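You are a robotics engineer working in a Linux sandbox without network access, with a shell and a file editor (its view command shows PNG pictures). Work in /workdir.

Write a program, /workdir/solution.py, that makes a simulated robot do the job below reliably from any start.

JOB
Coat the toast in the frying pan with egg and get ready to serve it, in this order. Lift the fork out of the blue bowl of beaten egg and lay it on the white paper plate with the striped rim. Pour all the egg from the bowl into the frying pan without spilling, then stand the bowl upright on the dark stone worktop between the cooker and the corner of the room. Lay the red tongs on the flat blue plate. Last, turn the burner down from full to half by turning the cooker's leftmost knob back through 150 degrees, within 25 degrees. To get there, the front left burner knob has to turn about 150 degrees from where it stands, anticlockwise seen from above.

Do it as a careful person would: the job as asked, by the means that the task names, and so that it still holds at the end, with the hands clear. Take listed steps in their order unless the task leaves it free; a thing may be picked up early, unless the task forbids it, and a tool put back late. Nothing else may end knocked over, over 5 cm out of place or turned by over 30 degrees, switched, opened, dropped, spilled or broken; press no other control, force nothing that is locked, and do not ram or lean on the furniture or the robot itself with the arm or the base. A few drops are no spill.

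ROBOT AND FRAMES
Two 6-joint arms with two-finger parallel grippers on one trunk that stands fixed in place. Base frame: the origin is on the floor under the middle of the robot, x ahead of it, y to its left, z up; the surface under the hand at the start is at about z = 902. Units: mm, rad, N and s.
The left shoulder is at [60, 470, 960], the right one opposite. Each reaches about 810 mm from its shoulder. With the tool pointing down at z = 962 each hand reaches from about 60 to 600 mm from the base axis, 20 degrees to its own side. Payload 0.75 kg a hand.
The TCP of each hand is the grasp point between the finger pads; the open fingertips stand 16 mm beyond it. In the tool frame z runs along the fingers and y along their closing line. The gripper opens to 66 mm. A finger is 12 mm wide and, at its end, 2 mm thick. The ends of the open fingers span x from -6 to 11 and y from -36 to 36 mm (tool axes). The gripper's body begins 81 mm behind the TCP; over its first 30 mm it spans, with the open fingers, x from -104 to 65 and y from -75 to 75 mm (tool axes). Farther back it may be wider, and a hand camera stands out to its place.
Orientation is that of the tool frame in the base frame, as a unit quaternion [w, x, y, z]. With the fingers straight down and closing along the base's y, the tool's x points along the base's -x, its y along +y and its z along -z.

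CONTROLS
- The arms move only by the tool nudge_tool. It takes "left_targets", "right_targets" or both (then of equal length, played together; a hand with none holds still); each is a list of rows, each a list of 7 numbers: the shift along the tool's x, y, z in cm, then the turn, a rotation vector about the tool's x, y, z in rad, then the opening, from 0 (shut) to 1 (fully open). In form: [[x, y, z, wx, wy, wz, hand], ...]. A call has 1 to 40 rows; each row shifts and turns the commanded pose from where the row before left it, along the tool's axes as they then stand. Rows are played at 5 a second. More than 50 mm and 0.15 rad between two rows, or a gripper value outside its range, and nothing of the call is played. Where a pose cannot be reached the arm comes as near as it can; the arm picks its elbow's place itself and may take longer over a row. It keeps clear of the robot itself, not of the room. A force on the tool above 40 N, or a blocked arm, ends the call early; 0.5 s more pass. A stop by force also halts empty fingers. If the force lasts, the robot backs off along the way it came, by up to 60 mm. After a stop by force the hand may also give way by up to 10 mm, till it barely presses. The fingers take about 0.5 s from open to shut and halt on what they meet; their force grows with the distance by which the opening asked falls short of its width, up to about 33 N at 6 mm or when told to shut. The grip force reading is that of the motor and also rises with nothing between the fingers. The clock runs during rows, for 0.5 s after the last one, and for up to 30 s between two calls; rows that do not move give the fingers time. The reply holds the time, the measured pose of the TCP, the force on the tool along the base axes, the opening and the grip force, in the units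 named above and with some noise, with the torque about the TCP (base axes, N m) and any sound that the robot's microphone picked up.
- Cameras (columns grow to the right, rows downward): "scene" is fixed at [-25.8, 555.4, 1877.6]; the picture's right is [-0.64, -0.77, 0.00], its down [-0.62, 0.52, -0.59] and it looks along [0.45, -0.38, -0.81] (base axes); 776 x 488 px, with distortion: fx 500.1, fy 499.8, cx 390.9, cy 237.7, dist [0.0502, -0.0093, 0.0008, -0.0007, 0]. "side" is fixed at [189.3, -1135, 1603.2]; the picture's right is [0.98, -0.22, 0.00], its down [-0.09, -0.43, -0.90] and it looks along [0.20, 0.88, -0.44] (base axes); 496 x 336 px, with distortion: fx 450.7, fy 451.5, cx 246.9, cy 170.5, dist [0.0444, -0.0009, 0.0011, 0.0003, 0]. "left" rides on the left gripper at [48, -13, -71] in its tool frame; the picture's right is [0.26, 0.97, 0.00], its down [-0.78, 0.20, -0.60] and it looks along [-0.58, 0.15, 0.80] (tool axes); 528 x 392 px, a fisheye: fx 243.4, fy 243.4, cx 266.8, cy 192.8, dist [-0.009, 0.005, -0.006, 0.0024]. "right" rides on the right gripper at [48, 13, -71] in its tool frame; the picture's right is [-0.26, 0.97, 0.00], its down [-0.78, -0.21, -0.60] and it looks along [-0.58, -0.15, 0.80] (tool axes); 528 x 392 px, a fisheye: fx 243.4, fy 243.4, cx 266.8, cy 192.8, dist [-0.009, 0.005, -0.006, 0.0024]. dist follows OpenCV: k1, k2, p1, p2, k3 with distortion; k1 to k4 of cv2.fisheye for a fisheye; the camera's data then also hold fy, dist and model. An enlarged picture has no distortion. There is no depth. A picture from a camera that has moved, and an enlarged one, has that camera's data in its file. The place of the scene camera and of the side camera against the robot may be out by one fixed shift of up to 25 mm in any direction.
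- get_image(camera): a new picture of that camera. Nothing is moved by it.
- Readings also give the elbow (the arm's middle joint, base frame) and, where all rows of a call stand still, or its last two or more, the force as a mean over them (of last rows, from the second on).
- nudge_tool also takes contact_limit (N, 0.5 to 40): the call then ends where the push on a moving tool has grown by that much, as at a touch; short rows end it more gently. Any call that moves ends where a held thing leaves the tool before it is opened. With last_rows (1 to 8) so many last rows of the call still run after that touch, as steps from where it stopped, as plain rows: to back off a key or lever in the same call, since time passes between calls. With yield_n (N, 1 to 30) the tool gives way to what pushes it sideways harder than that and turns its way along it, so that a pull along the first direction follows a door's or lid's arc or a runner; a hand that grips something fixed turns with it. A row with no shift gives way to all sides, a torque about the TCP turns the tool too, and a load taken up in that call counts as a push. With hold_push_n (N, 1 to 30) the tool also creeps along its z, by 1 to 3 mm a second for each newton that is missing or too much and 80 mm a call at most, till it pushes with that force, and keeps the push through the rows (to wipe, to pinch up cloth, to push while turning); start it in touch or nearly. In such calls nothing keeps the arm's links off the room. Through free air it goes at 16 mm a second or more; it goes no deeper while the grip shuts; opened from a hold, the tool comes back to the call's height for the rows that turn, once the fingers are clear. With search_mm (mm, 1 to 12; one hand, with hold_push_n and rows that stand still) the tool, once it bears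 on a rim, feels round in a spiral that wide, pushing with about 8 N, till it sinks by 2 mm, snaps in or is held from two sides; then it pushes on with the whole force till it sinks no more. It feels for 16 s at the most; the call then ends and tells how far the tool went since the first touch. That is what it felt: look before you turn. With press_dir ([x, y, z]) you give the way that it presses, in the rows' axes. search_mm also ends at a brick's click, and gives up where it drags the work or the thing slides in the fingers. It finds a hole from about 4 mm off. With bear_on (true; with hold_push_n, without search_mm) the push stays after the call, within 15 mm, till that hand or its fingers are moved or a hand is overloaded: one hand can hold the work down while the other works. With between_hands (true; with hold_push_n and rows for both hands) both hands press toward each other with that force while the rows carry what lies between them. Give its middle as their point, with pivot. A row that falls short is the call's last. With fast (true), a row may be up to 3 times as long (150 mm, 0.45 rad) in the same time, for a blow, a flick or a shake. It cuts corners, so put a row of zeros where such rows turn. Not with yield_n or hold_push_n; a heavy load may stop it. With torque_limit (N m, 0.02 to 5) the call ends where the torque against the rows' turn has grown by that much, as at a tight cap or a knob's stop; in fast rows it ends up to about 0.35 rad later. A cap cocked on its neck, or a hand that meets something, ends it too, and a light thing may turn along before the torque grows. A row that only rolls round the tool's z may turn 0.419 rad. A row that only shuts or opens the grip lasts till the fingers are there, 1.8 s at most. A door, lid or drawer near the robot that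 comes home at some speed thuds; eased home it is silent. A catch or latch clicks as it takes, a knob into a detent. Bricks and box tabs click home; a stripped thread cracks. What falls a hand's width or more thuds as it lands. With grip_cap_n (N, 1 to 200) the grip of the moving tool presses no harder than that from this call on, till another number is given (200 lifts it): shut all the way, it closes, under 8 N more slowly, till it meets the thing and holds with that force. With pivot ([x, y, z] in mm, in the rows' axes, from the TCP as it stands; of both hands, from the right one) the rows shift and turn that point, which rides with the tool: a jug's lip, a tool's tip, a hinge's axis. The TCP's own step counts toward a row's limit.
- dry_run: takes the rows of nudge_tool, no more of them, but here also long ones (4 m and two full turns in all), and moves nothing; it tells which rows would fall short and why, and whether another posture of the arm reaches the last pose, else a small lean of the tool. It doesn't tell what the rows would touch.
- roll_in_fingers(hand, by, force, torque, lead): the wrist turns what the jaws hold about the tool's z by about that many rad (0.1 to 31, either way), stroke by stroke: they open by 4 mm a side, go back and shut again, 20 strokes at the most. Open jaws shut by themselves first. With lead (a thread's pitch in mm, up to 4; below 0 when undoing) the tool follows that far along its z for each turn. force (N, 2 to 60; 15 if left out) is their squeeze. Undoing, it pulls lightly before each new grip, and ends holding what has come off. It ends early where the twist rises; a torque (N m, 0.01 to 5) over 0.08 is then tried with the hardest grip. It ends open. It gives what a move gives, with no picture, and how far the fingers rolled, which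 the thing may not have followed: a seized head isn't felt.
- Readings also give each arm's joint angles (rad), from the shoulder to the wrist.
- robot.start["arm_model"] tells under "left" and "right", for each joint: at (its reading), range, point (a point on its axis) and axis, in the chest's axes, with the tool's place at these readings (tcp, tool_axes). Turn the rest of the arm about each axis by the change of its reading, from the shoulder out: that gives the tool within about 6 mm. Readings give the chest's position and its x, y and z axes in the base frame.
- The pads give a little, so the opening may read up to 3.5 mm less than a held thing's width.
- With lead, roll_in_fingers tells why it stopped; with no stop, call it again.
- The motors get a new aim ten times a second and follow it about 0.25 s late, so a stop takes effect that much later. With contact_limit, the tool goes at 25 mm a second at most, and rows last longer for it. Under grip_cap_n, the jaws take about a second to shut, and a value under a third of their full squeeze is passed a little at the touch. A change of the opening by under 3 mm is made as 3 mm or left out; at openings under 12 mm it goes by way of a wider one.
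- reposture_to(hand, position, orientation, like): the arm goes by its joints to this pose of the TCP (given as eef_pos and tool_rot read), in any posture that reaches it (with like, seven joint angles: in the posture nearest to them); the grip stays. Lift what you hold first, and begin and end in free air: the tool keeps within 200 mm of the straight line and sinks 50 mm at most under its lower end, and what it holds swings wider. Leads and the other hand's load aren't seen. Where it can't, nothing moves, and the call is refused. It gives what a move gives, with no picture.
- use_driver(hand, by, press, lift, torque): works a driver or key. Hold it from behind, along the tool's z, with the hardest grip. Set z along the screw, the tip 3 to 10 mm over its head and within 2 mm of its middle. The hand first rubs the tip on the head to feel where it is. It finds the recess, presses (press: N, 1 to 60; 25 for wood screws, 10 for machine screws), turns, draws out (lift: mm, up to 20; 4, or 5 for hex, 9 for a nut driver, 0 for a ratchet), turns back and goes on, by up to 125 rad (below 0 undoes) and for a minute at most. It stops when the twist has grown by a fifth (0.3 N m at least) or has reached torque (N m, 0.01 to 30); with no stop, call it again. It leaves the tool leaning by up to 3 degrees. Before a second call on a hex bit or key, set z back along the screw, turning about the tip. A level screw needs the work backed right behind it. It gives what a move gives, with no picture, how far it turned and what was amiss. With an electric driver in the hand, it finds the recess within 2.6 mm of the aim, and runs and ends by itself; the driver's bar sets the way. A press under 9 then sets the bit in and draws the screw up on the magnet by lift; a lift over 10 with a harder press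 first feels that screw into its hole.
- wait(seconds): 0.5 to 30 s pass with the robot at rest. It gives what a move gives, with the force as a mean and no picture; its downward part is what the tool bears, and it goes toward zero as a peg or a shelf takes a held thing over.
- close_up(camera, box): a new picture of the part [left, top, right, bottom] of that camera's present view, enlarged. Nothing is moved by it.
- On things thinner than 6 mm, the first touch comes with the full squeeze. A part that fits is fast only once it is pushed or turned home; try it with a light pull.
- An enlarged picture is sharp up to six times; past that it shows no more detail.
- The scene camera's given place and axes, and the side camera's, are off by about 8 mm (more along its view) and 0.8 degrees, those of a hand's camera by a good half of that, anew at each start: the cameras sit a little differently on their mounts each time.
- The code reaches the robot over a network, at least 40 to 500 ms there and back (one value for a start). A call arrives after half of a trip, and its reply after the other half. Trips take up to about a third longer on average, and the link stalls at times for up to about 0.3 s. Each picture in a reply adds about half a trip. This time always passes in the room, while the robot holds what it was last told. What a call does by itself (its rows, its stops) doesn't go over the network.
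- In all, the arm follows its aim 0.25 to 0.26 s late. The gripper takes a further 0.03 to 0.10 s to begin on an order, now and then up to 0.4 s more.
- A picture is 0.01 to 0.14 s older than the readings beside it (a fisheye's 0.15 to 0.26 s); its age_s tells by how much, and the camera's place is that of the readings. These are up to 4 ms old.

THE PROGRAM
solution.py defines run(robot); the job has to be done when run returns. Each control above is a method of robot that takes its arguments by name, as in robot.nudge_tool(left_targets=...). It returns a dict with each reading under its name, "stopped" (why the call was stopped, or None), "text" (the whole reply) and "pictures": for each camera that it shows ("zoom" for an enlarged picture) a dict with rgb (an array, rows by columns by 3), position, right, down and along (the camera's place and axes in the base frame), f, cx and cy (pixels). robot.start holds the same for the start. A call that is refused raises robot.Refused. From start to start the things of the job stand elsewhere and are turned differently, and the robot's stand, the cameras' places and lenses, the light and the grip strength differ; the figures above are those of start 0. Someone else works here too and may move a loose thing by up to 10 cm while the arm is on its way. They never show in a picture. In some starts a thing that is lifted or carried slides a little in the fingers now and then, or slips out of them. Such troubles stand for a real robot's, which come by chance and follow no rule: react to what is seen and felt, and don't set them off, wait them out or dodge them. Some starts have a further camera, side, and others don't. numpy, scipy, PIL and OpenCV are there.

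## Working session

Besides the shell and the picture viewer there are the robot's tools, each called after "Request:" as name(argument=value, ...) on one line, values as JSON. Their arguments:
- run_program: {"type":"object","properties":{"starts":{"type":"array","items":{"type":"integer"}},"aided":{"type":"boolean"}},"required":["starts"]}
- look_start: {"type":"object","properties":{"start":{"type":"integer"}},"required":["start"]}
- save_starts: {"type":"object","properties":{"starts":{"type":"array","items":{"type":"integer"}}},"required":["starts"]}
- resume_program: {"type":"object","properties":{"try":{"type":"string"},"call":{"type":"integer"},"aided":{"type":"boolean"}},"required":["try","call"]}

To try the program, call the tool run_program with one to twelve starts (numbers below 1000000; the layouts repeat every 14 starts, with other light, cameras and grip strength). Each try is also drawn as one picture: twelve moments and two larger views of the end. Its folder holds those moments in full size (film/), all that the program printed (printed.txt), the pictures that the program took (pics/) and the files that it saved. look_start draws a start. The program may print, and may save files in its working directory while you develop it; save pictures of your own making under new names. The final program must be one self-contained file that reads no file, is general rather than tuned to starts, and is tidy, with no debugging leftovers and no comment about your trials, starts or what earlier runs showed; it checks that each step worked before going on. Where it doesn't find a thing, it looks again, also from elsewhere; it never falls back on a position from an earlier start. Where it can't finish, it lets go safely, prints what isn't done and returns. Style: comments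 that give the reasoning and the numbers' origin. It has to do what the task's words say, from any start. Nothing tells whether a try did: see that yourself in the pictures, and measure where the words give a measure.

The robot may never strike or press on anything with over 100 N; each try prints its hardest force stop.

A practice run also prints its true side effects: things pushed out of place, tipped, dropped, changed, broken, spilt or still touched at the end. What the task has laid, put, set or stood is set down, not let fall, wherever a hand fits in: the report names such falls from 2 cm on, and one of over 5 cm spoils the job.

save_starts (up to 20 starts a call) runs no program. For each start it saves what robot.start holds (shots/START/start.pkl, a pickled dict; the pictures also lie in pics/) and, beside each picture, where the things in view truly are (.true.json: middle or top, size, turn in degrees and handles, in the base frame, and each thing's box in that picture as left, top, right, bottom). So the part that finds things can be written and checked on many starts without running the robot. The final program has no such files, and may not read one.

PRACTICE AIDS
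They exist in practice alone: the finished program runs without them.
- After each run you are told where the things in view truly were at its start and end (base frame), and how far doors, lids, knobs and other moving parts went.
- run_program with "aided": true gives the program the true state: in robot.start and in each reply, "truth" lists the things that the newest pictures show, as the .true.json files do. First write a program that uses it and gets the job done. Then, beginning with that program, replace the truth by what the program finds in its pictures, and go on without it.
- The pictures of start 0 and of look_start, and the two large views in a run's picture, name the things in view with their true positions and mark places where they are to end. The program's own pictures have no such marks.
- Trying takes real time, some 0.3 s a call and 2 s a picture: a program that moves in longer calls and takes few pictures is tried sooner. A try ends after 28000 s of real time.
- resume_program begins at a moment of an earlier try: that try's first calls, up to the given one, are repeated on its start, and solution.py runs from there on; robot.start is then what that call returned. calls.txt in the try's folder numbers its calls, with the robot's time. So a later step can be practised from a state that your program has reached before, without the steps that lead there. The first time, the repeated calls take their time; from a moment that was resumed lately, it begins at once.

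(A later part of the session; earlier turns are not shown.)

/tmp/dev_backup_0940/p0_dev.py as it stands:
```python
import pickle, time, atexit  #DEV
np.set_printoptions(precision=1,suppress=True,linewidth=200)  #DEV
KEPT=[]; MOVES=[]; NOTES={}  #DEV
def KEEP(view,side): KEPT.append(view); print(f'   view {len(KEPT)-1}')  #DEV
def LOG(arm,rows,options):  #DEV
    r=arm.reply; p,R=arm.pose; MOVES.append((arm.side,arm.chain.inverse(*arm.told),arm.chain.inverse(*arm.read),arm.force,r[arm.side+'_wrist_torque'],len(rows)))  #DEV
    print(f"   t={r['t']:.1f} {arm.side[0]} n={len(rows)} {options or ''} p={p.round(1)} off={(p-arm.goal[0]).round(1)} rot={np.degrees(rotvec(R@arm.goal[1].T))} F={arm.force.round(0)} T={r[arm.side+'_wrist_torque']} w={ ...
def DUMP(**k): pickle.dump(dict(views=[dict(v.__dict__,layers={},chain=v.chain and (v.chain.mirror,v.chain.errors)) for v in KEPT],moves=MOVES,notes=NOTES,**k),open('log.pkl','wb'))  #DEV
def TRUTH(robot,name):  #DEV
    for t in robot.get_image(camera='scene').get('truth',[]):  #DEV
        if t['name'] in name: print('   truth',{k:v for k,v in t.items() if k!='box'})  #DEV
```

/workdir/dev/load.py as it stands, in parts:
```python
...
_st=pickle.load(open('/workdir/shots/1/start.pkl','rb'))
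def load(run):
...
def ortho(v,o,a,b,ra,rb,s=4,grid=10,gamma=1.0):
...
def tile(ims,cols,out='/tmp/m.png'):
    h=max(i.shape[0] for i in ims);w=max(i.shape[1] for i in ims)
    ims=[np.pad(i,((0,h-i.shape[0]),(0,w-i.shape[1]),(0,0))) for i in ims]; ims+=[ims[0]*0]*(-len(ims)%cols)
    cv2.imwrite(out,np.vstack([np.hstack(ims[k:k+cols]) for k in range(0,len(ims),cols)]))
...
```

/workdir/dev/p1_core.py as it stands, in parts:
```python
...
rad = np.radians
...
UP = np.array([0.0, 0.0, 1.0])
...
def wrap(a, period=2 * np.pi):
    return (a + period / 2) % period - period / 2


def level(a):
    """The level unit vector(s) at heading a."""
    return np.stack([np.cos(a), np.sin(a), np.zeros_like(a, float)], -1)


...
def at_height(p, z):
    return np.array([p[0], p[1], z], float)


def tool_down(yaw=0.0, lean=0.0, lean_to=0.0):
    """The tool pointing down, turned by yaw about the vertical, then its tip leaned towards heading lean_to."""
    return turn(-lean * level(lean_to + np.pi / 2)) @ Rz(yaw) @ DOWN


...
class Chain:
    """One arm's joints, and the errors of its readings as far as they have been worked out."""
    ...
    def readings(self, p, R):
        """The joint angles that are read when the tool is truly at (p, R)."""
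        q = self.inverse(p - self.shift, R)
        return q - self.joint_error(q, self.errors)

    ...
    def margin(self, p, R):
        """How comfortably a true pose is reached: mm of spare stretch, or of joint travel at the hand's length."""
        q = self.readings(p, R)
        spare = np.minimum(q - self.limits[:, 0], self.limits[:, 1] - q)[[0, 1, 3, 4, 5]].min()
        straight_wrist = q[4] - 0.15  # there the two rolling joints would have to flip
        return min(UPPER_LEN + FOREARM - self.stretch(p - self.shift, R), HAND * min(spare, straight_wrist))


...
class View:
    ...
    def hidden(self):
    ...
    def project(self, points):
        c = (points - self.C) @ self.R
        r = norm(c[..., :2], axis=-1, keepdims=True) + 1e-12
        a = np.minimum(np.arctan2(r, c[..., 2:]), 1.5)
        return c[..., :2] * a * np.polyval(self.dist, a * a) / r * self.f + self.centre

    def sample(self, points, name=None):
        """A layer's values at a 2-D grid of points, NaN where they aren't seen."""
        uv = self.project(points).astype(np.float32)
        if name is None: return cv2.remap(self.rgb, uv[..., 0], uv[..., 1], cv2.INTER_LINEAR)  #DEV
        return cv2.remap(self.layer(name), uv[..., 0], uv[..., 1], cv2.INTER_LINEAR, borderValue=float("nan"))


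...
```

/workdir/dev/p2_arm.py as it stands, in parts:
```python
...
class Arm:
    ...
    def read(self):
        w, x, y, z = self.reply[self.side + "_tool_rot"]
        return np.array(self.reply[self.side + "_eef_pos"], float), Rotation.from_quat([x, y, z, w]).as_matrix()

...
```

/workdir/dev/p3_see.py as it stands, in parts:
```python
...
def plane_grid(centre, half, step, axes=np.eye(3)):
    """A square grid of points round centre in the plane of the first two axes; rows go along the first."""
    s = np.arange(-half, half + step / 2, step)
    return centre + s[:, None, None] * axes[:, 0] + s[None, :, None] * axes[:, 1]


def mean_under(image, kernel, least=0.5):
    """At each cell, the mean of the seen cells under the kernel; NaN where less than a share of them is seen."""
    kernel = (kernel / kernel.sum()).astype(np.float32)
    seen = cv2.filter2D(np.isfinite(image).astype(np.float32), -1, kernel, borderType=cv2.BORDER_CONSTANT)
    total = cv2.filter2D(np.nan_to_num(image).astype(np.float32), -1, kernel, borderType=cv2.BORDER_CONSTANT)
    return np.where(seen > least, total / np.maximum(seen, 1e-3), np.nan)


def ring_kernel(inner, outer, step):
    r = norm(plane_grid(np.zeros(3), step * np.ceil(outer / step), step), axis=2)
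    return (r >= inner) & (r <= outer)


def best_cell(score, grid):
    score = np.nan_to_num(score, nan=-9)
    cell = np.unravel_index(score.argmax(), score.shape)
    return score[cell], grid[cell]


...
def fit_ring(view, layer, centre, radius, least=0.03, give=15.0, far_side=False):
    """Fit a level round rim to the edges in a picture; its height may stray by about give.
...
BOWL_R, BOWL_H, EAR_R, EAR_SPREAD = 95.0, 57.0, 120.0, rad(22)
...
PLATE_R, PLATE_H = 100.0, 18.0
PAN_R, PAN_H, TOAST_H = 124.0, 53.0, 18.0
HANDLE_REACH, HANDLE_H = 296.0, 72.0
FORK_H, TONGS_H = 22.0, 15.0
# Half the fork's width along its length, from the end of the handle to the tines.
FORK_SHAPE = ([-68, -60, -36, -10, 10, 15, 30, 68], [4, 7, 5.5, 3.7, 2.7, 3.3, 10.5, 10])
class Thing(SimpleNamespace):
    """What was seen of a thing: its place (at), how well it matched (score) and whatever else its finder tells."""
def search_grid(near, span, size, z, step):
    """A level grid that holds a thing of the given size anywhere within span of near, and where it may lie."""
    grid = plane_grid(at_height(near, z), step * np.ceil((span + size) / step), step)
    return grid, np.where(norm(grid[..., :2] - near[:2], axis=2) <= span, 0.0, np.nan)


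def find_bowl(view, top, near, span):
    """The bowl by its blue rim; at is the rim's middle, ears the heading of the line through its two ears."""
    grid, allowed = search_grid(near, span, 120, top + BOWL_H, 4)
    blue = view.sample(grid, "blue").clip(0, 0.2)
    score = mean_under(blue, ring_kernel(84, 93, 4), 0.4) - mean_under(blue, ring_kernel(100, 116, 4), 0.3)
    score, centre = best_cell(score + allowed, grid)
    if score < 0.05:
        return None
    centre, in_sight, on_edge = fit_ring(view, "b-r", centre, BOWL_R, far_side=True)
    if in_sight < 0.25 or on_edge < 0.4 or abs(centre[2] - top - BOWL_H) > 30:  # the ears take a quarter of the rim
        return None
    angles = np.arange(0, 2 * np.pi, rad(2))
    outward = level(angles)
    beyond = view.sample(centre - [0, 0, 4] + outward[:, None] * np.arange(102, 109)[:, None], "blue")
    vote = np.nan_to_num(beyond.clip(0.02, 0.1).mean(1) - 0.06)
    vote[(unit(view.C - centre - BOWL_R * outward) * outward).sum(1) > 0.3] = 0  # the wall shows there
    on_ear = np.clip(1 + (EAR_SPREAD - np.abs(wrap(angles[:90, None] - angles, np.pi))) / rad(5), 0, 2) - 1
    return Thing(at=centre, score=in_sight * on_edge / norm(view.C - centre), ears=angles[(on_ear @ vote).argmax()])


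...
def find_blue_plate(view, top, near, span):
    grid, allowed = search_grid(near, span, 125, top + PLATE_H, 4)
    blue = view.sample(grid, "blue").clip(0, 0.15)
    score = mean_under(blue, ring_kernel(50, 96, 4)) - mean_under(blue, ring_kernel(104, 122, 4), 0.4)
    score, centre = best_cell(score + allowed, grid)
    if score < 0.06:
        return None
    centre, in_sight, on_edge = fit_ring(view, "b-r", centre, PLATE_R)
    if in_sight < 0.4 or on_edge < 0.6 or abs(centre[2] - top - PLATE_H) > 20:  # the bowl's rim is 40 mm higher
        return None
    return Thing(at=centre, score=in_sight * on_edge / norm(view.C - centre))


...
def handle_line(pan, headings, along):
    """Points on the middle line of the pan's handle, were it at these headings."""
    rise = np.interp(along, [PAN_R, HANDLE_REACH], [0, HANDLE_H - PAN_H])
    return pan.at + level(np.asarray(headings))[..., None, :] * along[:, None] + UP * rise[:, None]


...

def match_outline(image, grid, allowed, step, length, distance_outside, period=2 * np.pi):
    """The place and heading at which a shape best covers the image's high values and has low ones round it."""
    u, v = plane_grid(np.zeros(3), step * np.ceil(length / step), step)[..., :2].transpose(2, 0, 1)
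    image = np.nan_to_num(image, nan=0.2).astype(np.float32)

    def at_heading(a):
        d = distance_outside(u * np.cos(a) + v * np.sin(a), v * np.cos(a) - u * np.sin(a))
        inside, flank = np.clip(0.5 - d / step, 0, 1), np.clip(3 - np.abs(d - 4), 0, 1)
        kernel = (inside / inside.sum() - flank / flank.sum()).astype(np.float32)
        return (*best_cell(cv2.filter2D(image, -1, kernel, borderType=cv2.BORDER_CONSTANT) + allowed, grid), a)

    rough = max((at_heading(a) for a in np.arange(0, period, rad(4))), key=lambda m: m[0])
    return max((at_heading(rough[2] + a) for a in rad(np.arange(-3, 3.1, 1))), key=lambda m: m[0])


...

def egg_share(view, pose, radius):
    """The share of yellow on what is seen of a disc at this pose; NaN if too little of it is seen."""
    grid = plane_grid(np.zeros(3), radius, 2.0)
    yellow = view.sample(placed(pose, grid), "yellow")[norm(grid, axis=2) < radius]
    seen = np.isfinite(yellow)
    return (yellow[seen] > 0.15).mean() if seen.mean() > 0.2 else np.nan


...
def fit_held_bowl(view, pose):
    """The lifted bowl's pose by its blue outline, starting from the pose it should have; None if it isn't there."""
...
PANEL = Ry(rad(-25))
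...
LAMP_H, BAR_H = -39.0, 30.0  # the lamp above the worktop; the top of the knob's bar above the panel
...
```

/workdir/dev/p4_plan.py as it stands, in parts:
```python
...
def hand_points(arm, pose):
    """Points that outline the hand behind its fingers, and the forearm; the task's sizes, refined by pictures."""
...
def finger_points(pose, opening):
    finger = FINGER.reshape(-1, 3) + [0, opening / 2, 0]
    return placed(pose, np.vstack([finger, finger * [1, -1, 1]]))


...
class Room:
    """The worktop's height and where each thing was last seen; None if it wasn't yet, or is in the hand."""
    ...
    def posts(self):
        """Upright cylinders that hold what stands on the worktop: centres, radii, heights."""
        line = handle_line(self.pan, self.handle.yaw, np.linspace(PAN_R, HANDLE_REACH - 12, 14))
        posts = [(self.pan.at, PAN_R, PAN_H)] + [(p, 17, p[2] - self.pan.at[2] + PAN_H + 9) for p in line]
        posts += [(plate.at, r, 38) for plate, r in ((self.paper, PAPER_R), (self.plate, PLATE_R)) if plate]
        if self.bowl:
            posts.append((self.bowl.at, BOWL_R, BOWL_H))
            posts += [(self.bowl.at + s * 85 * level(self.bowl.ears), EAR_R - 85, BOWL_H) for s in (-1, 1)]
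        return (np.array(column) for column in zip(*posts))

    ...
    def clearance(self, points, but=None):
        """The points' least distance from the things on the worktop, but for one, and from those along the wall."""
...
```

View /tmp/m.png

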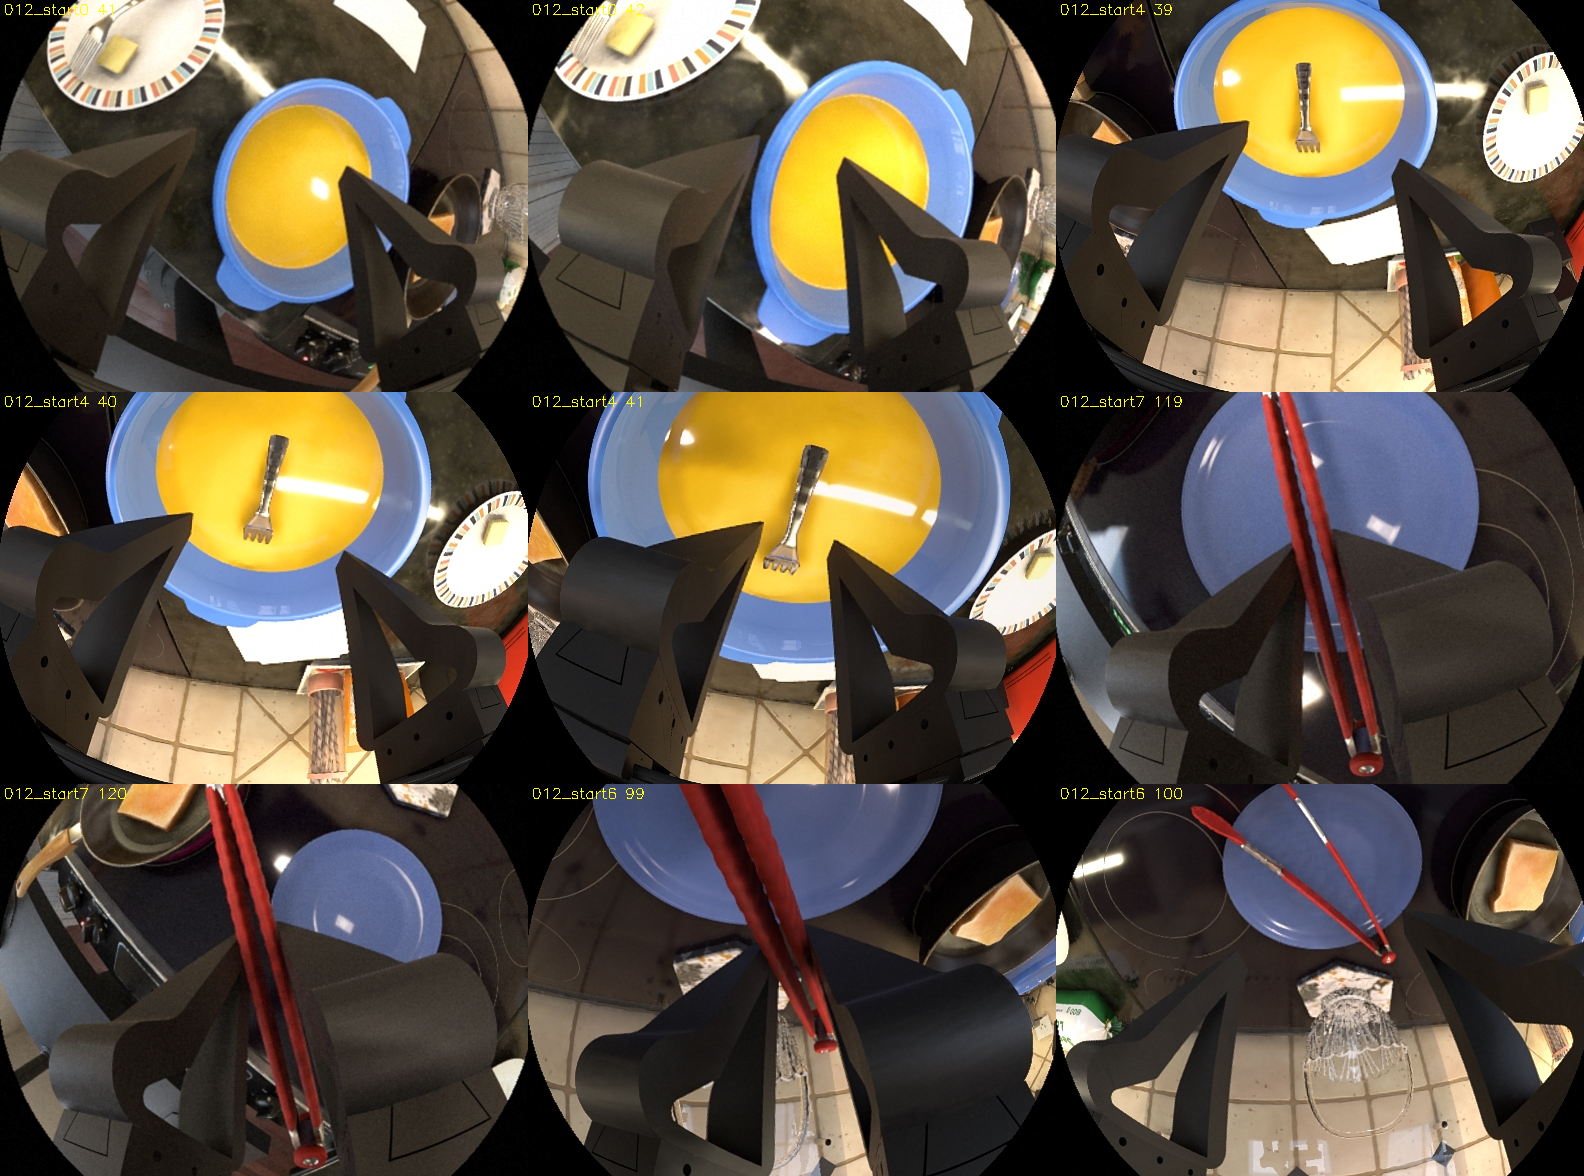

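```bash
cd /workdir && cat > /tmp/t2.py <<'E'
exec(open('/workdir/dev/load.py').read())
ims=[]
def mark(v,P,im,col=(0,0,255)):
    for u in v.project(P): cv2.circle(im,tuple(int(x) for x in u),1,col,-1)
def pic(v):
    im=v.rgb[...,::-1].copy(); im[v.hidden()]//=2; im[v.hidden(),1]+=40; return im
V,d=load('012_start0'); v=V[42]; c=np.array([516,308,972.3]); im=pic(v); mark(v,c+95*level(np.arange(0,6.28,0.1)),im); ims.append(im)
print(fit_ring(v,'b-r',c,BOWL_R,far_side=True),fit_ring(v,'b-r',c,BOWL_R), fit_held_bowl(v,(c,np.eye(3))))
V,d=load('012_start5'); v=V[42]; c=np.array([563.4,266,970.6]); im=pic(v); mark(v,c+95*level(np.arange(0,6.28,0.1)),im); ims.append(im)
print(fit_ring(v,'b-r',c,BOWL_R,far_side=True),fit_ring(v,'b-r',c,BOWL_R), fit_held_bowl(v,(c,np.eye(3))))
V,d=load('012_start7'); v=V[119]; c=np.array([637,-314.5,935]); im=pic(v); mark(v,c+100*level(np.arange(0,6.28,0.1)),im); ims.append(im)
print(fit_ring(v,'b-r',c,PLATE_R))
V,d=load('012_start4')
for i in (39,40,41): ims.append(ortho(V[i],(560,267.5,936),(0,-1,0),(-1,0,0),(-66,66),(-60,60),s=3.2,grid=20))
tile(ims,3)
E
python3 /tmp/t2.py
```

```text
(array([513.7, 305.6, 974.3]), 0.4888888888888889, 0.6022727272727273) (array([513.6, 305.9, 974.3]), 0.5833333333333334, 0.6285714285714286) (array([514.7, 306.7, 977. ]), array([[ 1., -0., -0.],
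       [-0.,  1., -0.],
       [ 0.,  0.,  1.]]))
(array([546.3, 268.1, 986.9]), 0.4722222222222222, 0.5294117647058824) (array([546.4, 268.3, 986.4]), 0.4722222222222222, 0.5411764705882353) None
(array([ 638. , -314.9,  937.7]), 0.3388888888888889, 1.0)
```

View /tmp/m.png

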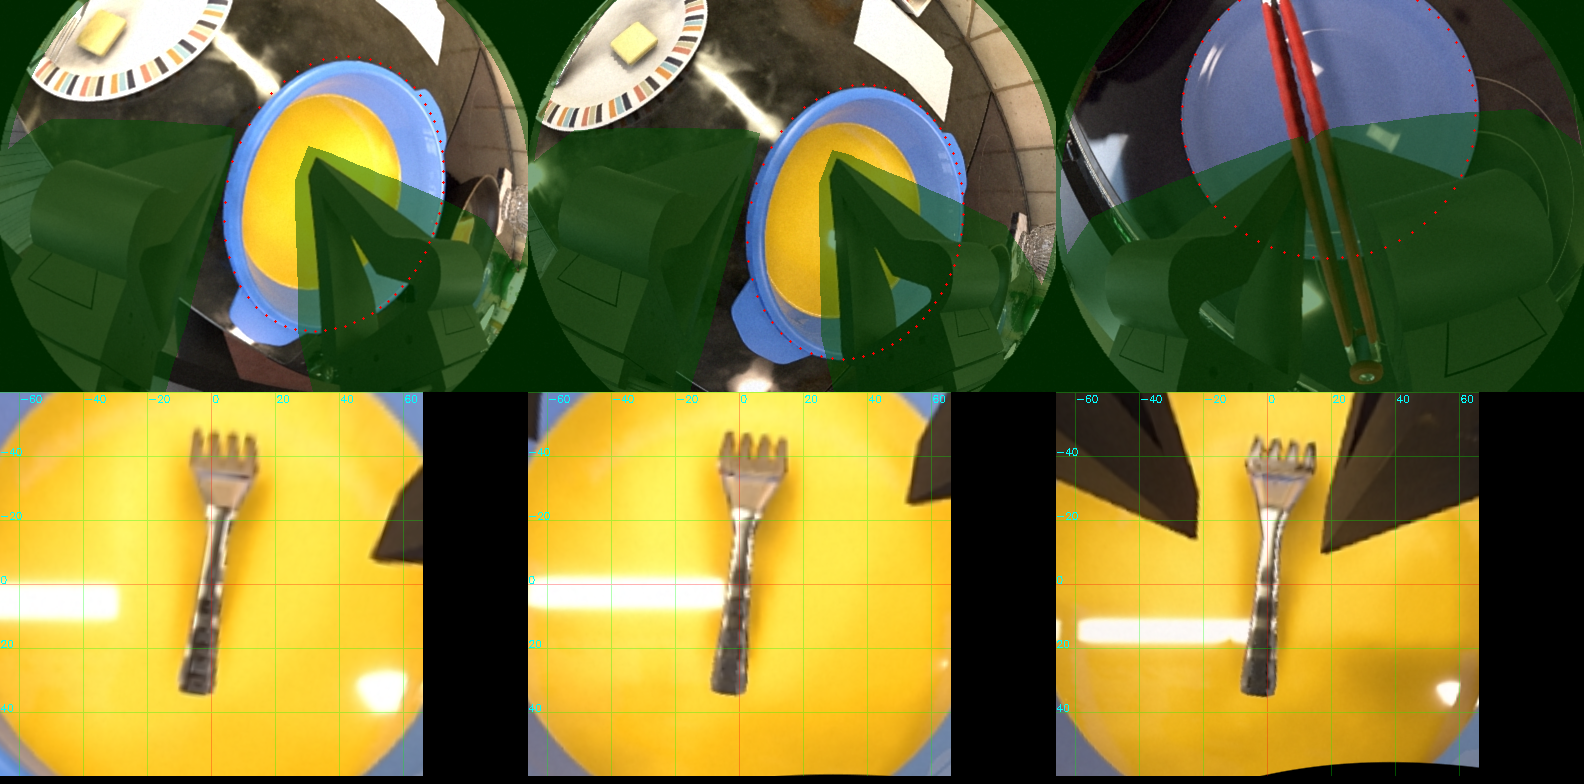

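```bash
cd /workdir && cat dev/plantest.py | head -30; cat > /tmp/t3.py <<'E'
exec(open('/workdir/dev/load.py').read())
arm=SimpleNamespace(chain=Chain('left',_st['arm_model']['left'],[0,0,960]))
for name,k,pan,h in (('305',(305,52,891),(544,-11),155),('355',(355,52,891),(594,-11),155),('0',(355,102,891),(611,46.5),181)):
    room=Room(); room.top=914; room.pan=Thing(at=np.array([*pan,967.])); room.handle=Thing(yaw=rad(h)); knob=room.knob=Thing(at=np.array(k,float),axes=PANEL,pointer=rad(60))
    angles = knob.pointer + np.linspace(0, rad(150), 14); print(name)
    for lean in (0,8,16,24,32):
      for flip in (0,np.pi):
        out=[]
        for lean_to in range(0,360,30) if name=='0' else range(0,151,15):
            contact = knob.at + (BAR_H - 7) * knob.axes[:, 2]
            poses = [(contact - 9 * R[:, 2], R) for R in (knob.axes @ tool_down(a + flip, rad(lean), rad(lean_to)) for a in angles)]
            rolls = [arm.chain.readings(*pose)[5] for pose in poses]; spare = min(arm.chain.margin(*pose) for pose in poses)
            P=np.array([np.vstack([hand_points(arm, pose), finger_points(pose, 15)]) for pose in poses])
            g=np.array([[room.clearance(p[None]) for p in Q] for Q in P]); i,j=np.unravel_index(g.argmin(),g.shape)
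            out.append(f'{lean_to}:{g.min():.0f}(a{i},p{j})m{spare:.0f}' + ('!' if np.ptp(rolls)>3.6 else ''))
        if flip: print(lean,int(flip),' '.join(out))
E
python3 /tmp/t3.py
```

```text
exec(open('/workdir/dev/load.py').read())
exec(open('/workdir/dev/main.py').read())
import json
def layout(s):
    d={}
    for f in glob.glob(f'/workdir/shots/{s}/pics/*.true.json'):
        for t in json.load(open(f))['things']: d[t['name']]=t
    r=Room(); r.top=914.; c=lambda n,z: at_height(d[n]['centre'],914+z)
    r.bowl=Thing(at=c('plastic bowl',57),ears=rad(d['plastic bowl']['yaw'])); r.paper=Thing(at=c('paper plate',12)); r.plate=Thing(at=c('side plate',18))
    y=rad(d['frying pan']['yaw']); r.pan=Thing(at=c('frying pan',53)-87*level(y)); r.handle=Thing(yaw=y)
    r.knob=Thing(at=np.array(d['front left burner knob']['pivot']),axes=PANEL,pointer=rad(60))
    r.tongs=Thing(at=c('tongs',15)-[15,0,0],yaw=rad(-90)); r.fork=Thing(at=c('plastic bowl',22),yaw=rad(-6 if s else -175))
    return r
class Rb: start=_st
def arms():
    L,Rr=Arm(Rb,'left'),Arm(Rb,'right')
    return L,Rr
SAY=lambda *a: None
def lean_of(g): return np.degrees(np.arcsin(g[1][0,2])).round(), int(g[1][1,1]<0)
def test(room,tag=''):
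    L,Rr=arms(); out=[tag]
    for arm,kind,th,pl in ((L,FORK,room.fork,room.paper),(Rr,TONGS,room.tongs,room.plate)):
        t=time.time()
        try:
            g=best_grip(arm,room,kind,th,pl); c,p=best_lay(arm,room,kind,g,pl,th.yaw)
            out.append(f"{kind.name} lean,flip={lean_of(g)} m={arm.chain.margin(*raised(compose(lying(th),g),80)):.0f} lay c={c:.0f} yaw={np.degrees(heading(p[1][:,0])):.0f} roll={np.degrees(np.arcsin(p[1][2,1])):.0f} m={arm.chain.margin(*raised(compose(p,g),50)):.0f} {time.time()-t:.1f}s")
        except Failed as e: out.append(str(e))
    t=time.time()
    try:
        yaw,g=best_rim_grip(L,room); t1=time.time()-t; b=room.bowl; room.bowl=None; ears=b.ears-yaw
305
0 3 0:0(a1,p26)m141 15:0(a1,p26)m141 30:0(a1,p26)m141 45:0(a1,p26)m141 60:0(a1,p26)m141 75:0(a1,p26)m141 90:0(a1,p26)m141 105:0(a1,p26)m141 120:0(a1,p26)m141 135:0(a1,p26)m141 150:0(a1,p26)m141
8 3 0:0(a1,p26)m152 15:0(a1,p26)m145 30:0(a4,p65)m138 45:0(a5,p65)m130 60:1(a5,p65)m124 75:1(a4,p65)m119 90:1(a4,p65)m115 105:0(a4,p65)m113 120:0(a3,p65)m112 135:0(a3,p65)m114 150:0(a2,p65)m117
16 3 0:0(a4,p65)m153 15:3(a4,p65)m148 30:7(a5,p65)m133 45:9(a5,p65)m119 60:10(a5,p65)m107 75:10(a4,p65)m97 90:9(a5,p65)m89 105:6(a5,p65)m85 120:2(a4,p65)m85 135:0(a3,p65)m88 150:0(a2,p65)m94
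24 3 0:4(a4,p65)m120 15:10(a4,p65)m137 30:12(a5,p57)m128 45:13(a5,p57)m107 60:13(a4,p57)m90 75:13(a4,p57)m75 90:12(a4,p57)m65 105:12(a4,p57)m60 120:8(a4,p65)m59 135:1(a4,p65)m63 150:0(a2,p65)m72
32 3 0:10(a4,p65)m90 15:12(a5,p57)m116 30:13(a6,p57)m122 45:13(a6,p57)m95 60:13(a6,p57)m73 75:13(a4,p57)m55 90:13(a4,p57)m42 105:13(a3,p57)m35 120:12(a4,p65)m34 135:4(a4,p65)m39 150:0(a2,p65)m50
355
0 3 0:0(a1,p26)m123 15:0(a1,p26)m123 30:0(a1,p26)m123 45:0(a1,p26)m123 60:0(a1,p26)m123 75:0(a1,p26)m123 90:0(a1,p26)m123 105:0(a1,p26)m123 120:0(a1,p26)m123 135:0(a1,p26)m123 150:0(a1,p26)m123
8 3 0:0(a1,p26)m137 15:0(a1,p26)m129 30:0(a4,p65)m122 45:0(a5,p65)m114 60:1(a5,p65)m108 75:1(a4,p65)m102 90:1(a4,p65)m98 105:0(a4,p65)m95 120:0(a3,p65)m94 135:0(a3,p65)m95 150:0(a2,p65)m98
16 3 0:0(a4,p65)m149 15:3(a4,p65)m135 30:7(a5,p65)m120 45:9(a5,p65)m105 60:10(a5,p65)m92 75:10(a4,p65)m81 90:9(a5,p65)m73 105:6(a5,p65)m68 120:2(a4,p65)m66 135:0(a3,p65)m68 150:0(a2,p65)m73
24 3 0:4(a4,p65)m136 15:10(a4,p65)m138 30:12(a5,p57)m116 45:13(a5,p57)m95 60:13(a4,p57)m76 75:13(a4,p57)m60 90:12(a4,p57)m49 105:12(a4,p57)m42 120:8(a4,p65)m39 135:1(a4,p65)m42 150:0(a2,p65)m49
32 3 0:10(a4,p65)m102 15:12(a5,p57)m129 30:13(a6,p57)m111 45:13(a6,p57)m84 60:13(a6,p57)m60 75:13(a4,p57)m41 90:13(a4,p57)m26 105:13(a3,p57)m17 120:12(a4,p65)m14 135:4(a4,p65)m17 150:0(a2,p65)m26
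0
0 3 0:0(a7,p79)m164 30:0(a7,p79)m164 60:0(a7,p79)m164 90:0(a7,p79)m164 120:0(a7,p79)m164 150:0(a7,p79)m164 180:0(a7,p79)m164 210:0(a7,p79)m164 240:0(a7,p79)m164 270:0(a7,p79)m164 300:0(a7,p79)m164 330:0(a7,p79)m164
8 3 0:0(a8,p79)m155 30:0(a0,p63)m166 60:0(a0,p63)m152 90:0(a0,p63)m141 120:0(a0,p63)m137 150:0(a0,p63)m140 180:0(a7,p79)m149 210:2(a13,p81)m159 240:6(a7,p79)m139 270:7(a8,p79)m126 300:6(a8,p79)m125 330:3(a8,p79)m137
16 3 0:2(a9,p79)m153 30:0(a0,p63)m165 60:0(a0,p6)m137 90:0(a0,p6)m117 120:0(a0,p63)m109 150:0(a0,p63)m114 180:0(a6,p79)m132 210:4(a13,p81)m159 240:12(a13,p81)m119 270:15(a8,p79)m88 300:14(a8,p79)m88 330:10(a9,p79)m115
24 3 0:5(a0,p63)m122 30:0(a0,p63)m159 60:0(a0,p6)m122 90:0(a0,p6)m93 120:0(a0,p6)m82 150:0(a0,p63)m90 180:0(a7,p79)m115 210:7(a13,p81)m154 240:19(a13,p81)m105 270:24(a13,p77)m51 300:23(a13,p77)m52 330:16(a9,p79)m103
32 3 0:8(a0,p63)m84 30:0(a0,p63)m140 60:0(a0,p6)m107 90:0(a0,p6)m71 120:0(a0,p4)m57 150:0(a0,p6)m66 180:0(a6,p79)m99 210:12(a13,p81)m148 240:25(a13,p73)m101 270:25(a13,p73)m19 300:25(a13,p73)m27 330:21(a13,p77)m38
```

```bash
cd /workdir && cat > /tmp/t4.py <<'E'
exec(open('/workdir/dev/load.py').read())
ims=[]
for run,c,h,ids in (('011_start0',(608,47,914),181,(32,34,33)),('011_start5',(597,-8.5,913),155,(32,15)),('011_start2',(533,-10,910),155,(34,))):
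    V,d=load(run)
    for i in ids:
        print(run,i,V[i].C)
        ims.append(ortho(V[i],c,level(rad(h)),-UP,(100,320),(-110,0),s=3.4,grid=10,gamma=0.7))
V,d=load('011_start5')
for i in (11,12): ims.append(ortho(V[i],(592,-10,914+70),level(rad(154)),level(rad(64)),(100,320),(-55,55),s=3.4,grid=10,gamma=0.7))
tile(ims,2)
E
python3 /tmp/t4.py
```

```text
011_start0 32 [ 497.3 -259.1 1138.1]
011_start0 34 [ 589.  -300.7 1049.5]
011_start0 33 [ 403.7 -167.4 1188.1]
011_start5 32 [ 472.7 -273.1 1188.5]
011_start5 15 [ 407.1  -86.  1156.2]
011_start2 34 [ 515.2 -333.1 1138.3]
```

View /tmp/m.png

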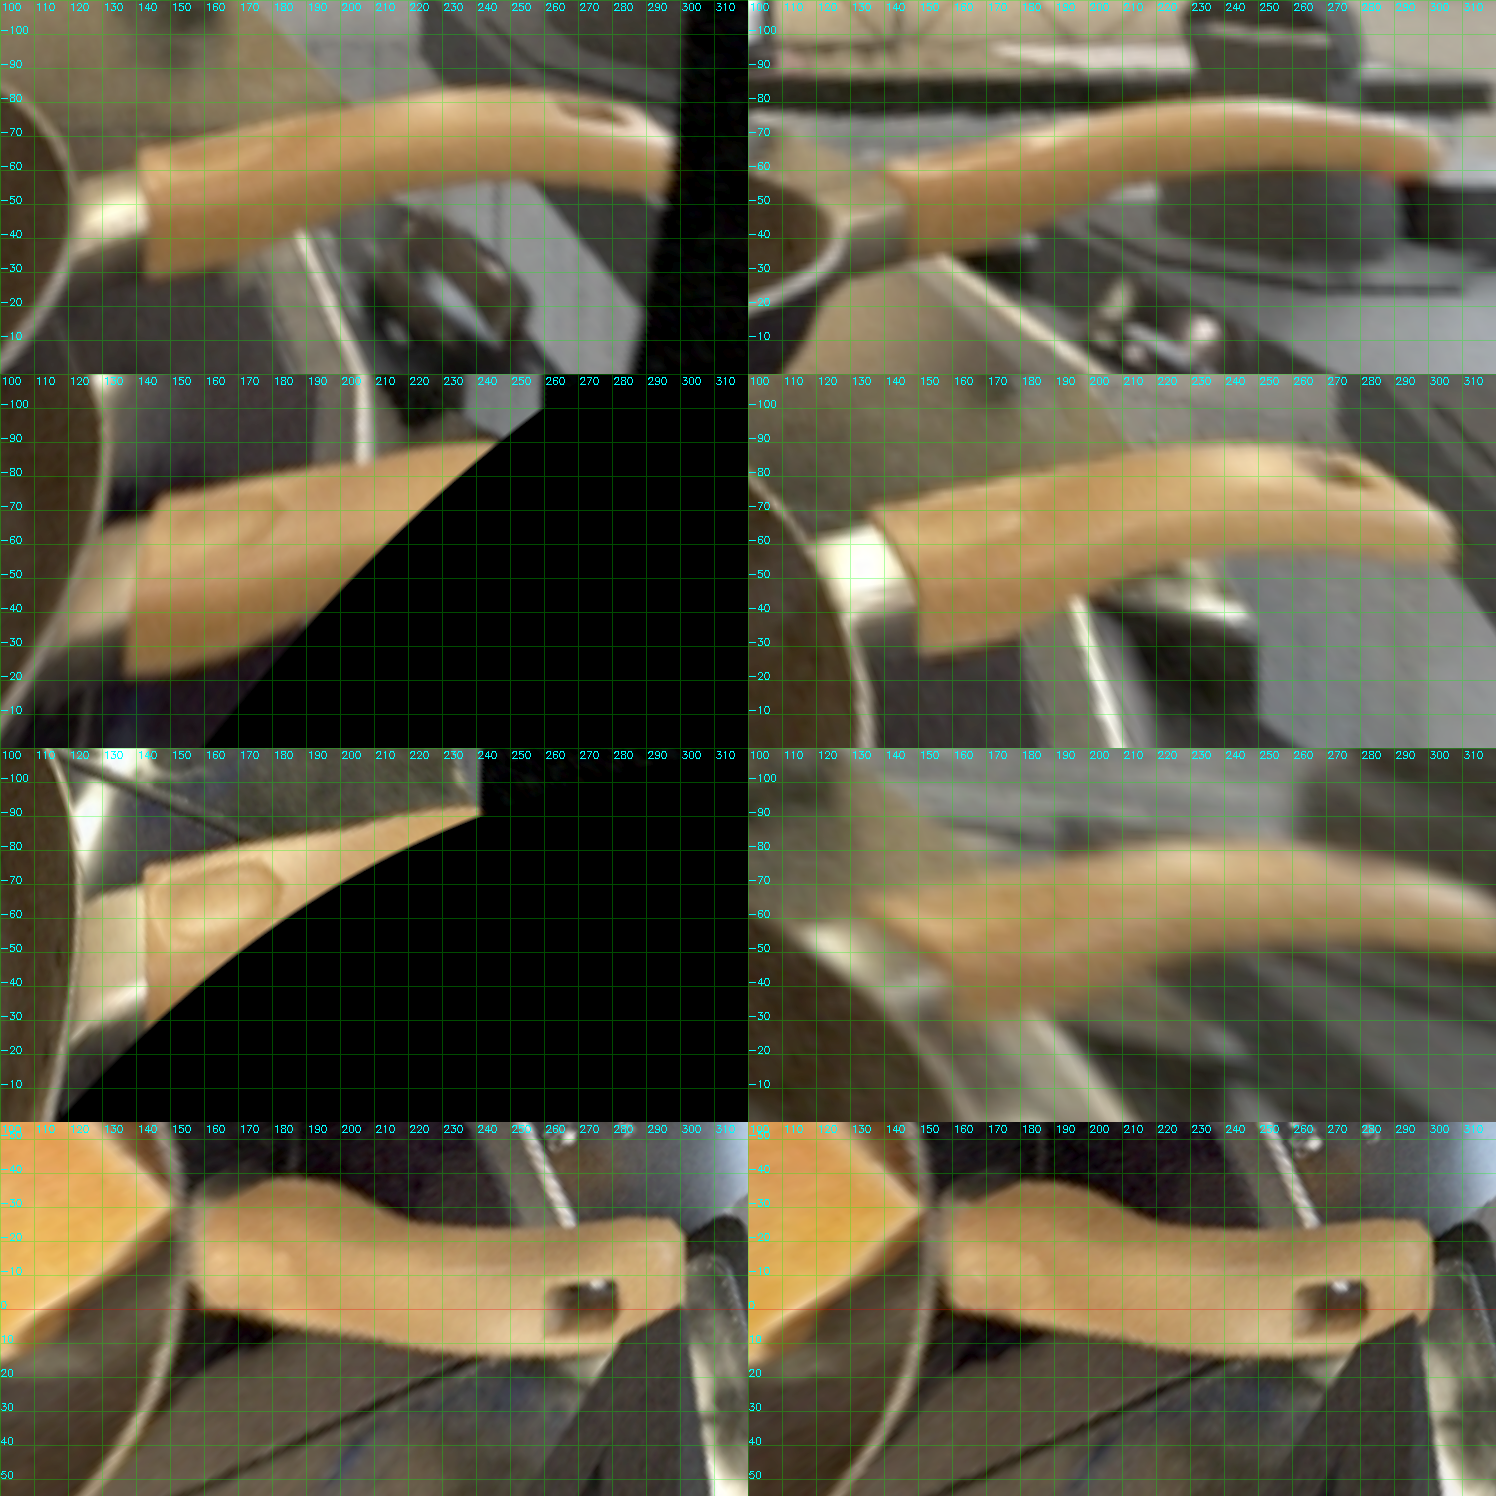

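```bash
cd /workdir && cp -r dev /tmp/dev_backup_1050 && python3 - <<'E'
def sub(p,*pairs):
    s=open(p).read()
    for a,b in pairs:
        assert s.count(a)==1,(p,a,s.count(a)); s=s.replace(a,b)
    open(p,'w').write(s)
def block(p,a,b,new):
    s=open(p).read(); i=s.index(a); j=s.index(b,i+1); open(p,'w').write(s[:i]+new+s[j:])
P='dev/p3_see.py'
sub(P,('def find_bowl(view, top, near, span):\n    """The bowl by its blue rim; at is the rim\'s middle, ears the heading of the line through its two ears."""',
 'def find_bowl(view, top, near, span, give=15.0):\n    """The bowl by its blue rim; at is the rim\'s middle, ears the heading of the line through its two ears."""'),
 ('fit_ring(view, "b-r", centre, BOWL_R, far_side=True)','fit_ring(view, "b-r", centre, BOWL_R, give=give, far_side=True)'),
 ('''    score = mean_under(blue, ring_kernel(50, 96, 4)) - mean_under(blue, ring_kernel(104, 122, 4), 0.4)
''','''    score = mean_under(blue, ring_kernel(50, 96, 4), 0.3) - mean_under(blue, ring_kernel(104, 122, 4), 0.25)
'''),
 ('''fit_ring(view, "b-r", centre, PLATE_R)
    if in_sight < 0.4 or on_edge < 0.6 or''','''fit_ring(view, "b-r", centre, PLATE_R, give=6)
    if in_sight < 0.2 or on_edge < 0.7 or'''),
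 ('HANDLE_REACH, HANDLE_H = 296.0, 72.0\n','''# The middle line of the pan's handle: distances from the pan's middle, and heights. It is 30 wide and 20 thick.
HANDLE = ([PAN_R, 180, 215, 250, 290], [46, 57, 67, 70, 63])
'''),
 ('''    rise = np.interp(along, [PAN_R, HANDLE_REACH], [0, HANDLE_H - PAN_H])
''','''    rise = np.interp(along, *HANDLE) - PAN_H
'''))
block(P,'def match_outline','def egg_share','''def match_outline(image, grid, allowed, step, length, distance_outside, yaw=None):
    """The place and heading at which a shape best covers the image's high values and has low ones round it.

    Hidden parts count for nothing until they make up over a third of the shape. With yaw, only headings within
    11 degrees of it are tried.
    """
    u, v = plane_grid(np.zeros(3), step * np.ceil(length / step), step)[..., :2].transpose(2, 0, 1)
    seen, image = np.isfinite(image).astype(np.float32), np.nan_to_num(image).astype(np.float32)

    def mean(weights):
        total, share = (cv2.filter2D(layer, -1, (weights / weights.sum()).astype(np.float32),
                                     borderType=cv2.BORDER_CONSTANT) for layer in (image, seen))
        return total / np.maximum(share, 0.65)

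    def at_heading(a):
        d = distance_outside(u * np.cos(a) + v * np.sin(a), v * np.cos(a) - u * np.sin(a))
        inside, flank = np.clip(0.5 - d / step, 0, 1), np.clip(3 - np.abs(d - 4), 0, 1)
        return (*best_cell(mean(inside) - mean(flank) + allowed, grid), a)

    headings = rad(np.arange(0, 360, 4)) if yaw is None else yaw + rad(np.arange(-8, 9, 4))
    rough = max(map(at_heading, headings), key=lambda m: m[0])
    return max(map(at_heading, rough[2] + rad(np.arange(-3, 4))), key=lambda m: m[0])


def find_fork(view, top, near, span, yaw=None):
    """The fork by its outline against the egg, where both its ends are sunk, or against any even ground."""
    step = 1.0 if span < 80 else 2.0
    grid, allowed = search_grid(near, span, 80, top + FORK_H, step)
    in_egg = egg_share(view, (at_height(near, top + FORK_H), np.eye(3)), 50) > 0.5
    image = view.sample(grid, "yellow" if in_egg else "light")
    filled = np.where(np.isnan(image), np.nanmedian(np.r_[image.ravel(), 0]), image)
    ground = cv2.medianBlur((filled.clip(0, 1) * 255).astype(np.uint8), 2 * int(22 / step) + 1) / 255
    odd = np.clip(np.abs(image - ground) / (0.2 if in_egg else 0.08 + 0.2 * ground), 0, 1)
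    if in_egg:
        odd[view.sample(grid, "white") > 0.72] *= 0.35  # glare lies on the egg as well as on the steel
        odd[view.sample(grid, "blue") > 0.12] = np.nan
    first, last = (-34, 44) if in_egg else (-66, 64)
    score, centre, yaw = match_outline(odd, grid, allowed, step, last + 12, lambda u, v: np.maximum(
        np.abs(v) - np.interp(u, *FORK_SHAPE), np.where((u < first) | (u > last), 99, -99)), yaw)
    find_fork.debug = score, centre, yaw  #DEV
    return Thing(at=centre, score=score, yaw=yaw) if score > 0.4 else None


def find_tongs(view, top, near, span, yaw=None):
    """The tongs as a red V; at is the middle of its axis, yaw the heading of its tips."""
    grid, allowed = search_grid(near, span, 160, top + TONGS_H, 2)
    red = (view.sample(grid, "red") / 0.25).clip(0, 1)

    def outside(u, v):  # the legs spread by 0.107 mm a mm, and are bare steel from 36 to 81
        leg = np.abs(np.abs(v) - 20 - 0.107 * u) - 3
        return np.where((np.abs(u) > 150) | (np.abs(u - 58) < 17), 99, np.maximum.reduce(
            [leg, np.abs(u) - 136, 22 - np.abs(u - 58)]))

    score, centre, yaw = match_outline(red, grid, allowed, 2, 150, outside, yaw)
    find_tongs.debug = score, centre, yaw  #DEV
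    return Thing(at=centre, score=score, yaw=yaw) if score > 0.35 else None


''')
sub('dev/p4_plan.py',('np.linspace(PAN_R, HANDLE_REACH - 12, 14))','np.linspace(PAN_R, 284, 14))'),
 ('p[2] - self.pan.at[2] + PAN_H + 9)','p[2] - self.pan.at[2] + PAN_H + 11)'))
E
cat > /tmp/t5.py <<'E'
exec(open('/workdir/dev/load.py').read())
import re
def views(run,pat):
    L=open(f'/workdir/runs/{run}/printed.txt').read().splitlines(); out=[]; k=None
    for l in L:
        m=re.match(r'   view (\d+)',l)
        if m: k=int(m[1])
        if re.search(pat,l):
            a=re.search(r'array\(\[([^\]]*)\]',l.split(pat.split()[-1])[-1]); out.append((k,l))
    return out
def f(d): return f"{d[0]:.2f} {d[1][:2]} {np.degrees(wrap(d[2])):.0f}"
for s,bowl,paper in ((0,(516,308),(516,537)),(2,(516,265),(460,486)),(4,(563,266),(584,514)),(5,(563,266),(534,520)),(6,(518,265),(548,594)),(7,(565,266),(525,502))):
    run=f'012_start{s}'; V,d=load(run); top=914.5+(2 if s==6 else 0); print(run)
    seen=0
    for k,l in views(run,r'> fork|hover|> low')[:4]+views(run,r'> fork')[-1:]:
        v=V[k]
        if v.chain.mirror>0: continue
        if v.C[1]>420:
            find_fork(v,top+10,np.array([*paper,0.]),60); print('  ',k,'plate',f(find_fork.debug))
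        elif '> fork' in l:
            t=time.time(); th=find_fork(v,top,np.array([*bowl,0.]),45); print('  ',k,'egg',f(find_fork.debug),round(time.time()-t,1))
        else:
            find_fork(v,top,th.at,12,th.yaw); a=f(find_fork.debug)
            b=[]
            for dd in ((0,25,0),(0,-25,0),(40,0,0)): find_fork(v,top,th.at+dd,12,th.yaw); b.append(round(find_fork.debug[0],2))
            print('  ',k,'check',a,'moved',b)
    e=[]
    for k in (8,9,10): find_fork(V[k],top+10,np.array([*paper,0.]),60); e.append(round(find_fork.debug[0],2))
    print('   empty plate',e)
    for k,l in views(run,r'> bowl now')[:2]:
        print('  ',k,'bowl',[ (lambda b: b and (b.at-np.array([*bowl,top+57])).round(0))(find_bowl(V[k],top,np.array([*bowl,0.])+dd,30,1)) for dd in ((0,0,0),(60,0,0),(0,-60,0))])
E
python3 /tmp/t5.py
```

```text
012_start0
   24 egg 0.80 [516. 307.] -174 1.3
   25 check 0.75 [515. 307.] -175 moved [0.15, 0.11, 0.28]
   26 check 0.73 [515. 307.] -175 moved [0.15, 0.18, 0.31]
   28 plate 0.44 [518. 537.] -179
   28 plate 0.44 [518. 537.] -179
   empty plate [0.22, 0.28, 0.4]
   32 bowl [array([-2., -1.,  1.]), None, None]
   33 bowl [array([-2., -3.,  2.]), None, None]
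012_start2
   24 egg 0.64 [513. 267.] -8 1.3
   25 check 0.63 [512. 267.] -6 moved [0.15, 0.03, 0.21]
   26 check 0.51 [511. 268.] -3 moved [0.15, 0.04, 0.1]
   27 egg 0.63 [512. 267.] -8 1.3
   42 egg 0.64 [513. 267.] -7 1.3
   empty plate [0.42, 0.41, 0.37]
012_start4
   24 egg 0.54 [559. 268.] -8 1.3
   25 check 0.52 [560. 268.] -5 moved [0.13, 0.09, 0.16]
   26 check 0.52 [558. 268.] -5 moved [0.12, 0.06, 0.13]
   27 egg 0.56 [559. 268.] -8 1.3
   42 egg 0.55 [559. 268.] -8 1.2
   empty plate [0.43, 0.48, 0.39]
012_start5
   24 egg 0.51 [558. 267.] -10 1.2
   25 check 0.46 [558. 268.] -5 moved [0.15, 0.05, 0.14]
   26 check 0.44 [557. 267.] -6 moved [0.11, 0.01, 0.12]
   28 plate 0.51 [542. 522.] 1
   28 plate 0.51 [542. 522.] 1
   empty plate [0.4, 0.28, 0.39]
   32 bowl [array([-0., -0., -2.]), None, None]
   33 bowl [array([-17.,   2.,  15.]), None, None]
012_start6
   24 egg 0.55 [514. 266.] -6 1.2
   25 check 0.55 [514. 266.] -3 moved [0.12, 0.11, 0.16]
   26 check 0.50 [514. 266.] -3 moved [0.1, 0.08, 0.14]
   28 plate 0.52 [549. 596.] 4
   28 plate 0.52 [549. 596.] 4
   empty plate [0.23, 0.3, 0.42]
   32 bowl [array([-1.,  1., -1.]), None, None]
   33 bowl [array([-2., -0.,  1.]), None, None]
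012_start7
   24 egg 0.56 [563. 267.] -8 1.3
   25 check 0.76 [565. 267.] -6 moved [0.16, 0.11, 0.18]
   26 check 0.20 [560. 277.] -15 moved [0.11, 0.28, 0.16]
   28 plate 0.41 [520. 506.] 170
   28 plate 0.41 [520. 506.] 170
   empty plate [0.33, 0.26, 0.34]
   32 bowl [array([ 0.,  1., -0.]), None, None]
   33 bowl [array([-0., -0.,  3.]), None, None]
```

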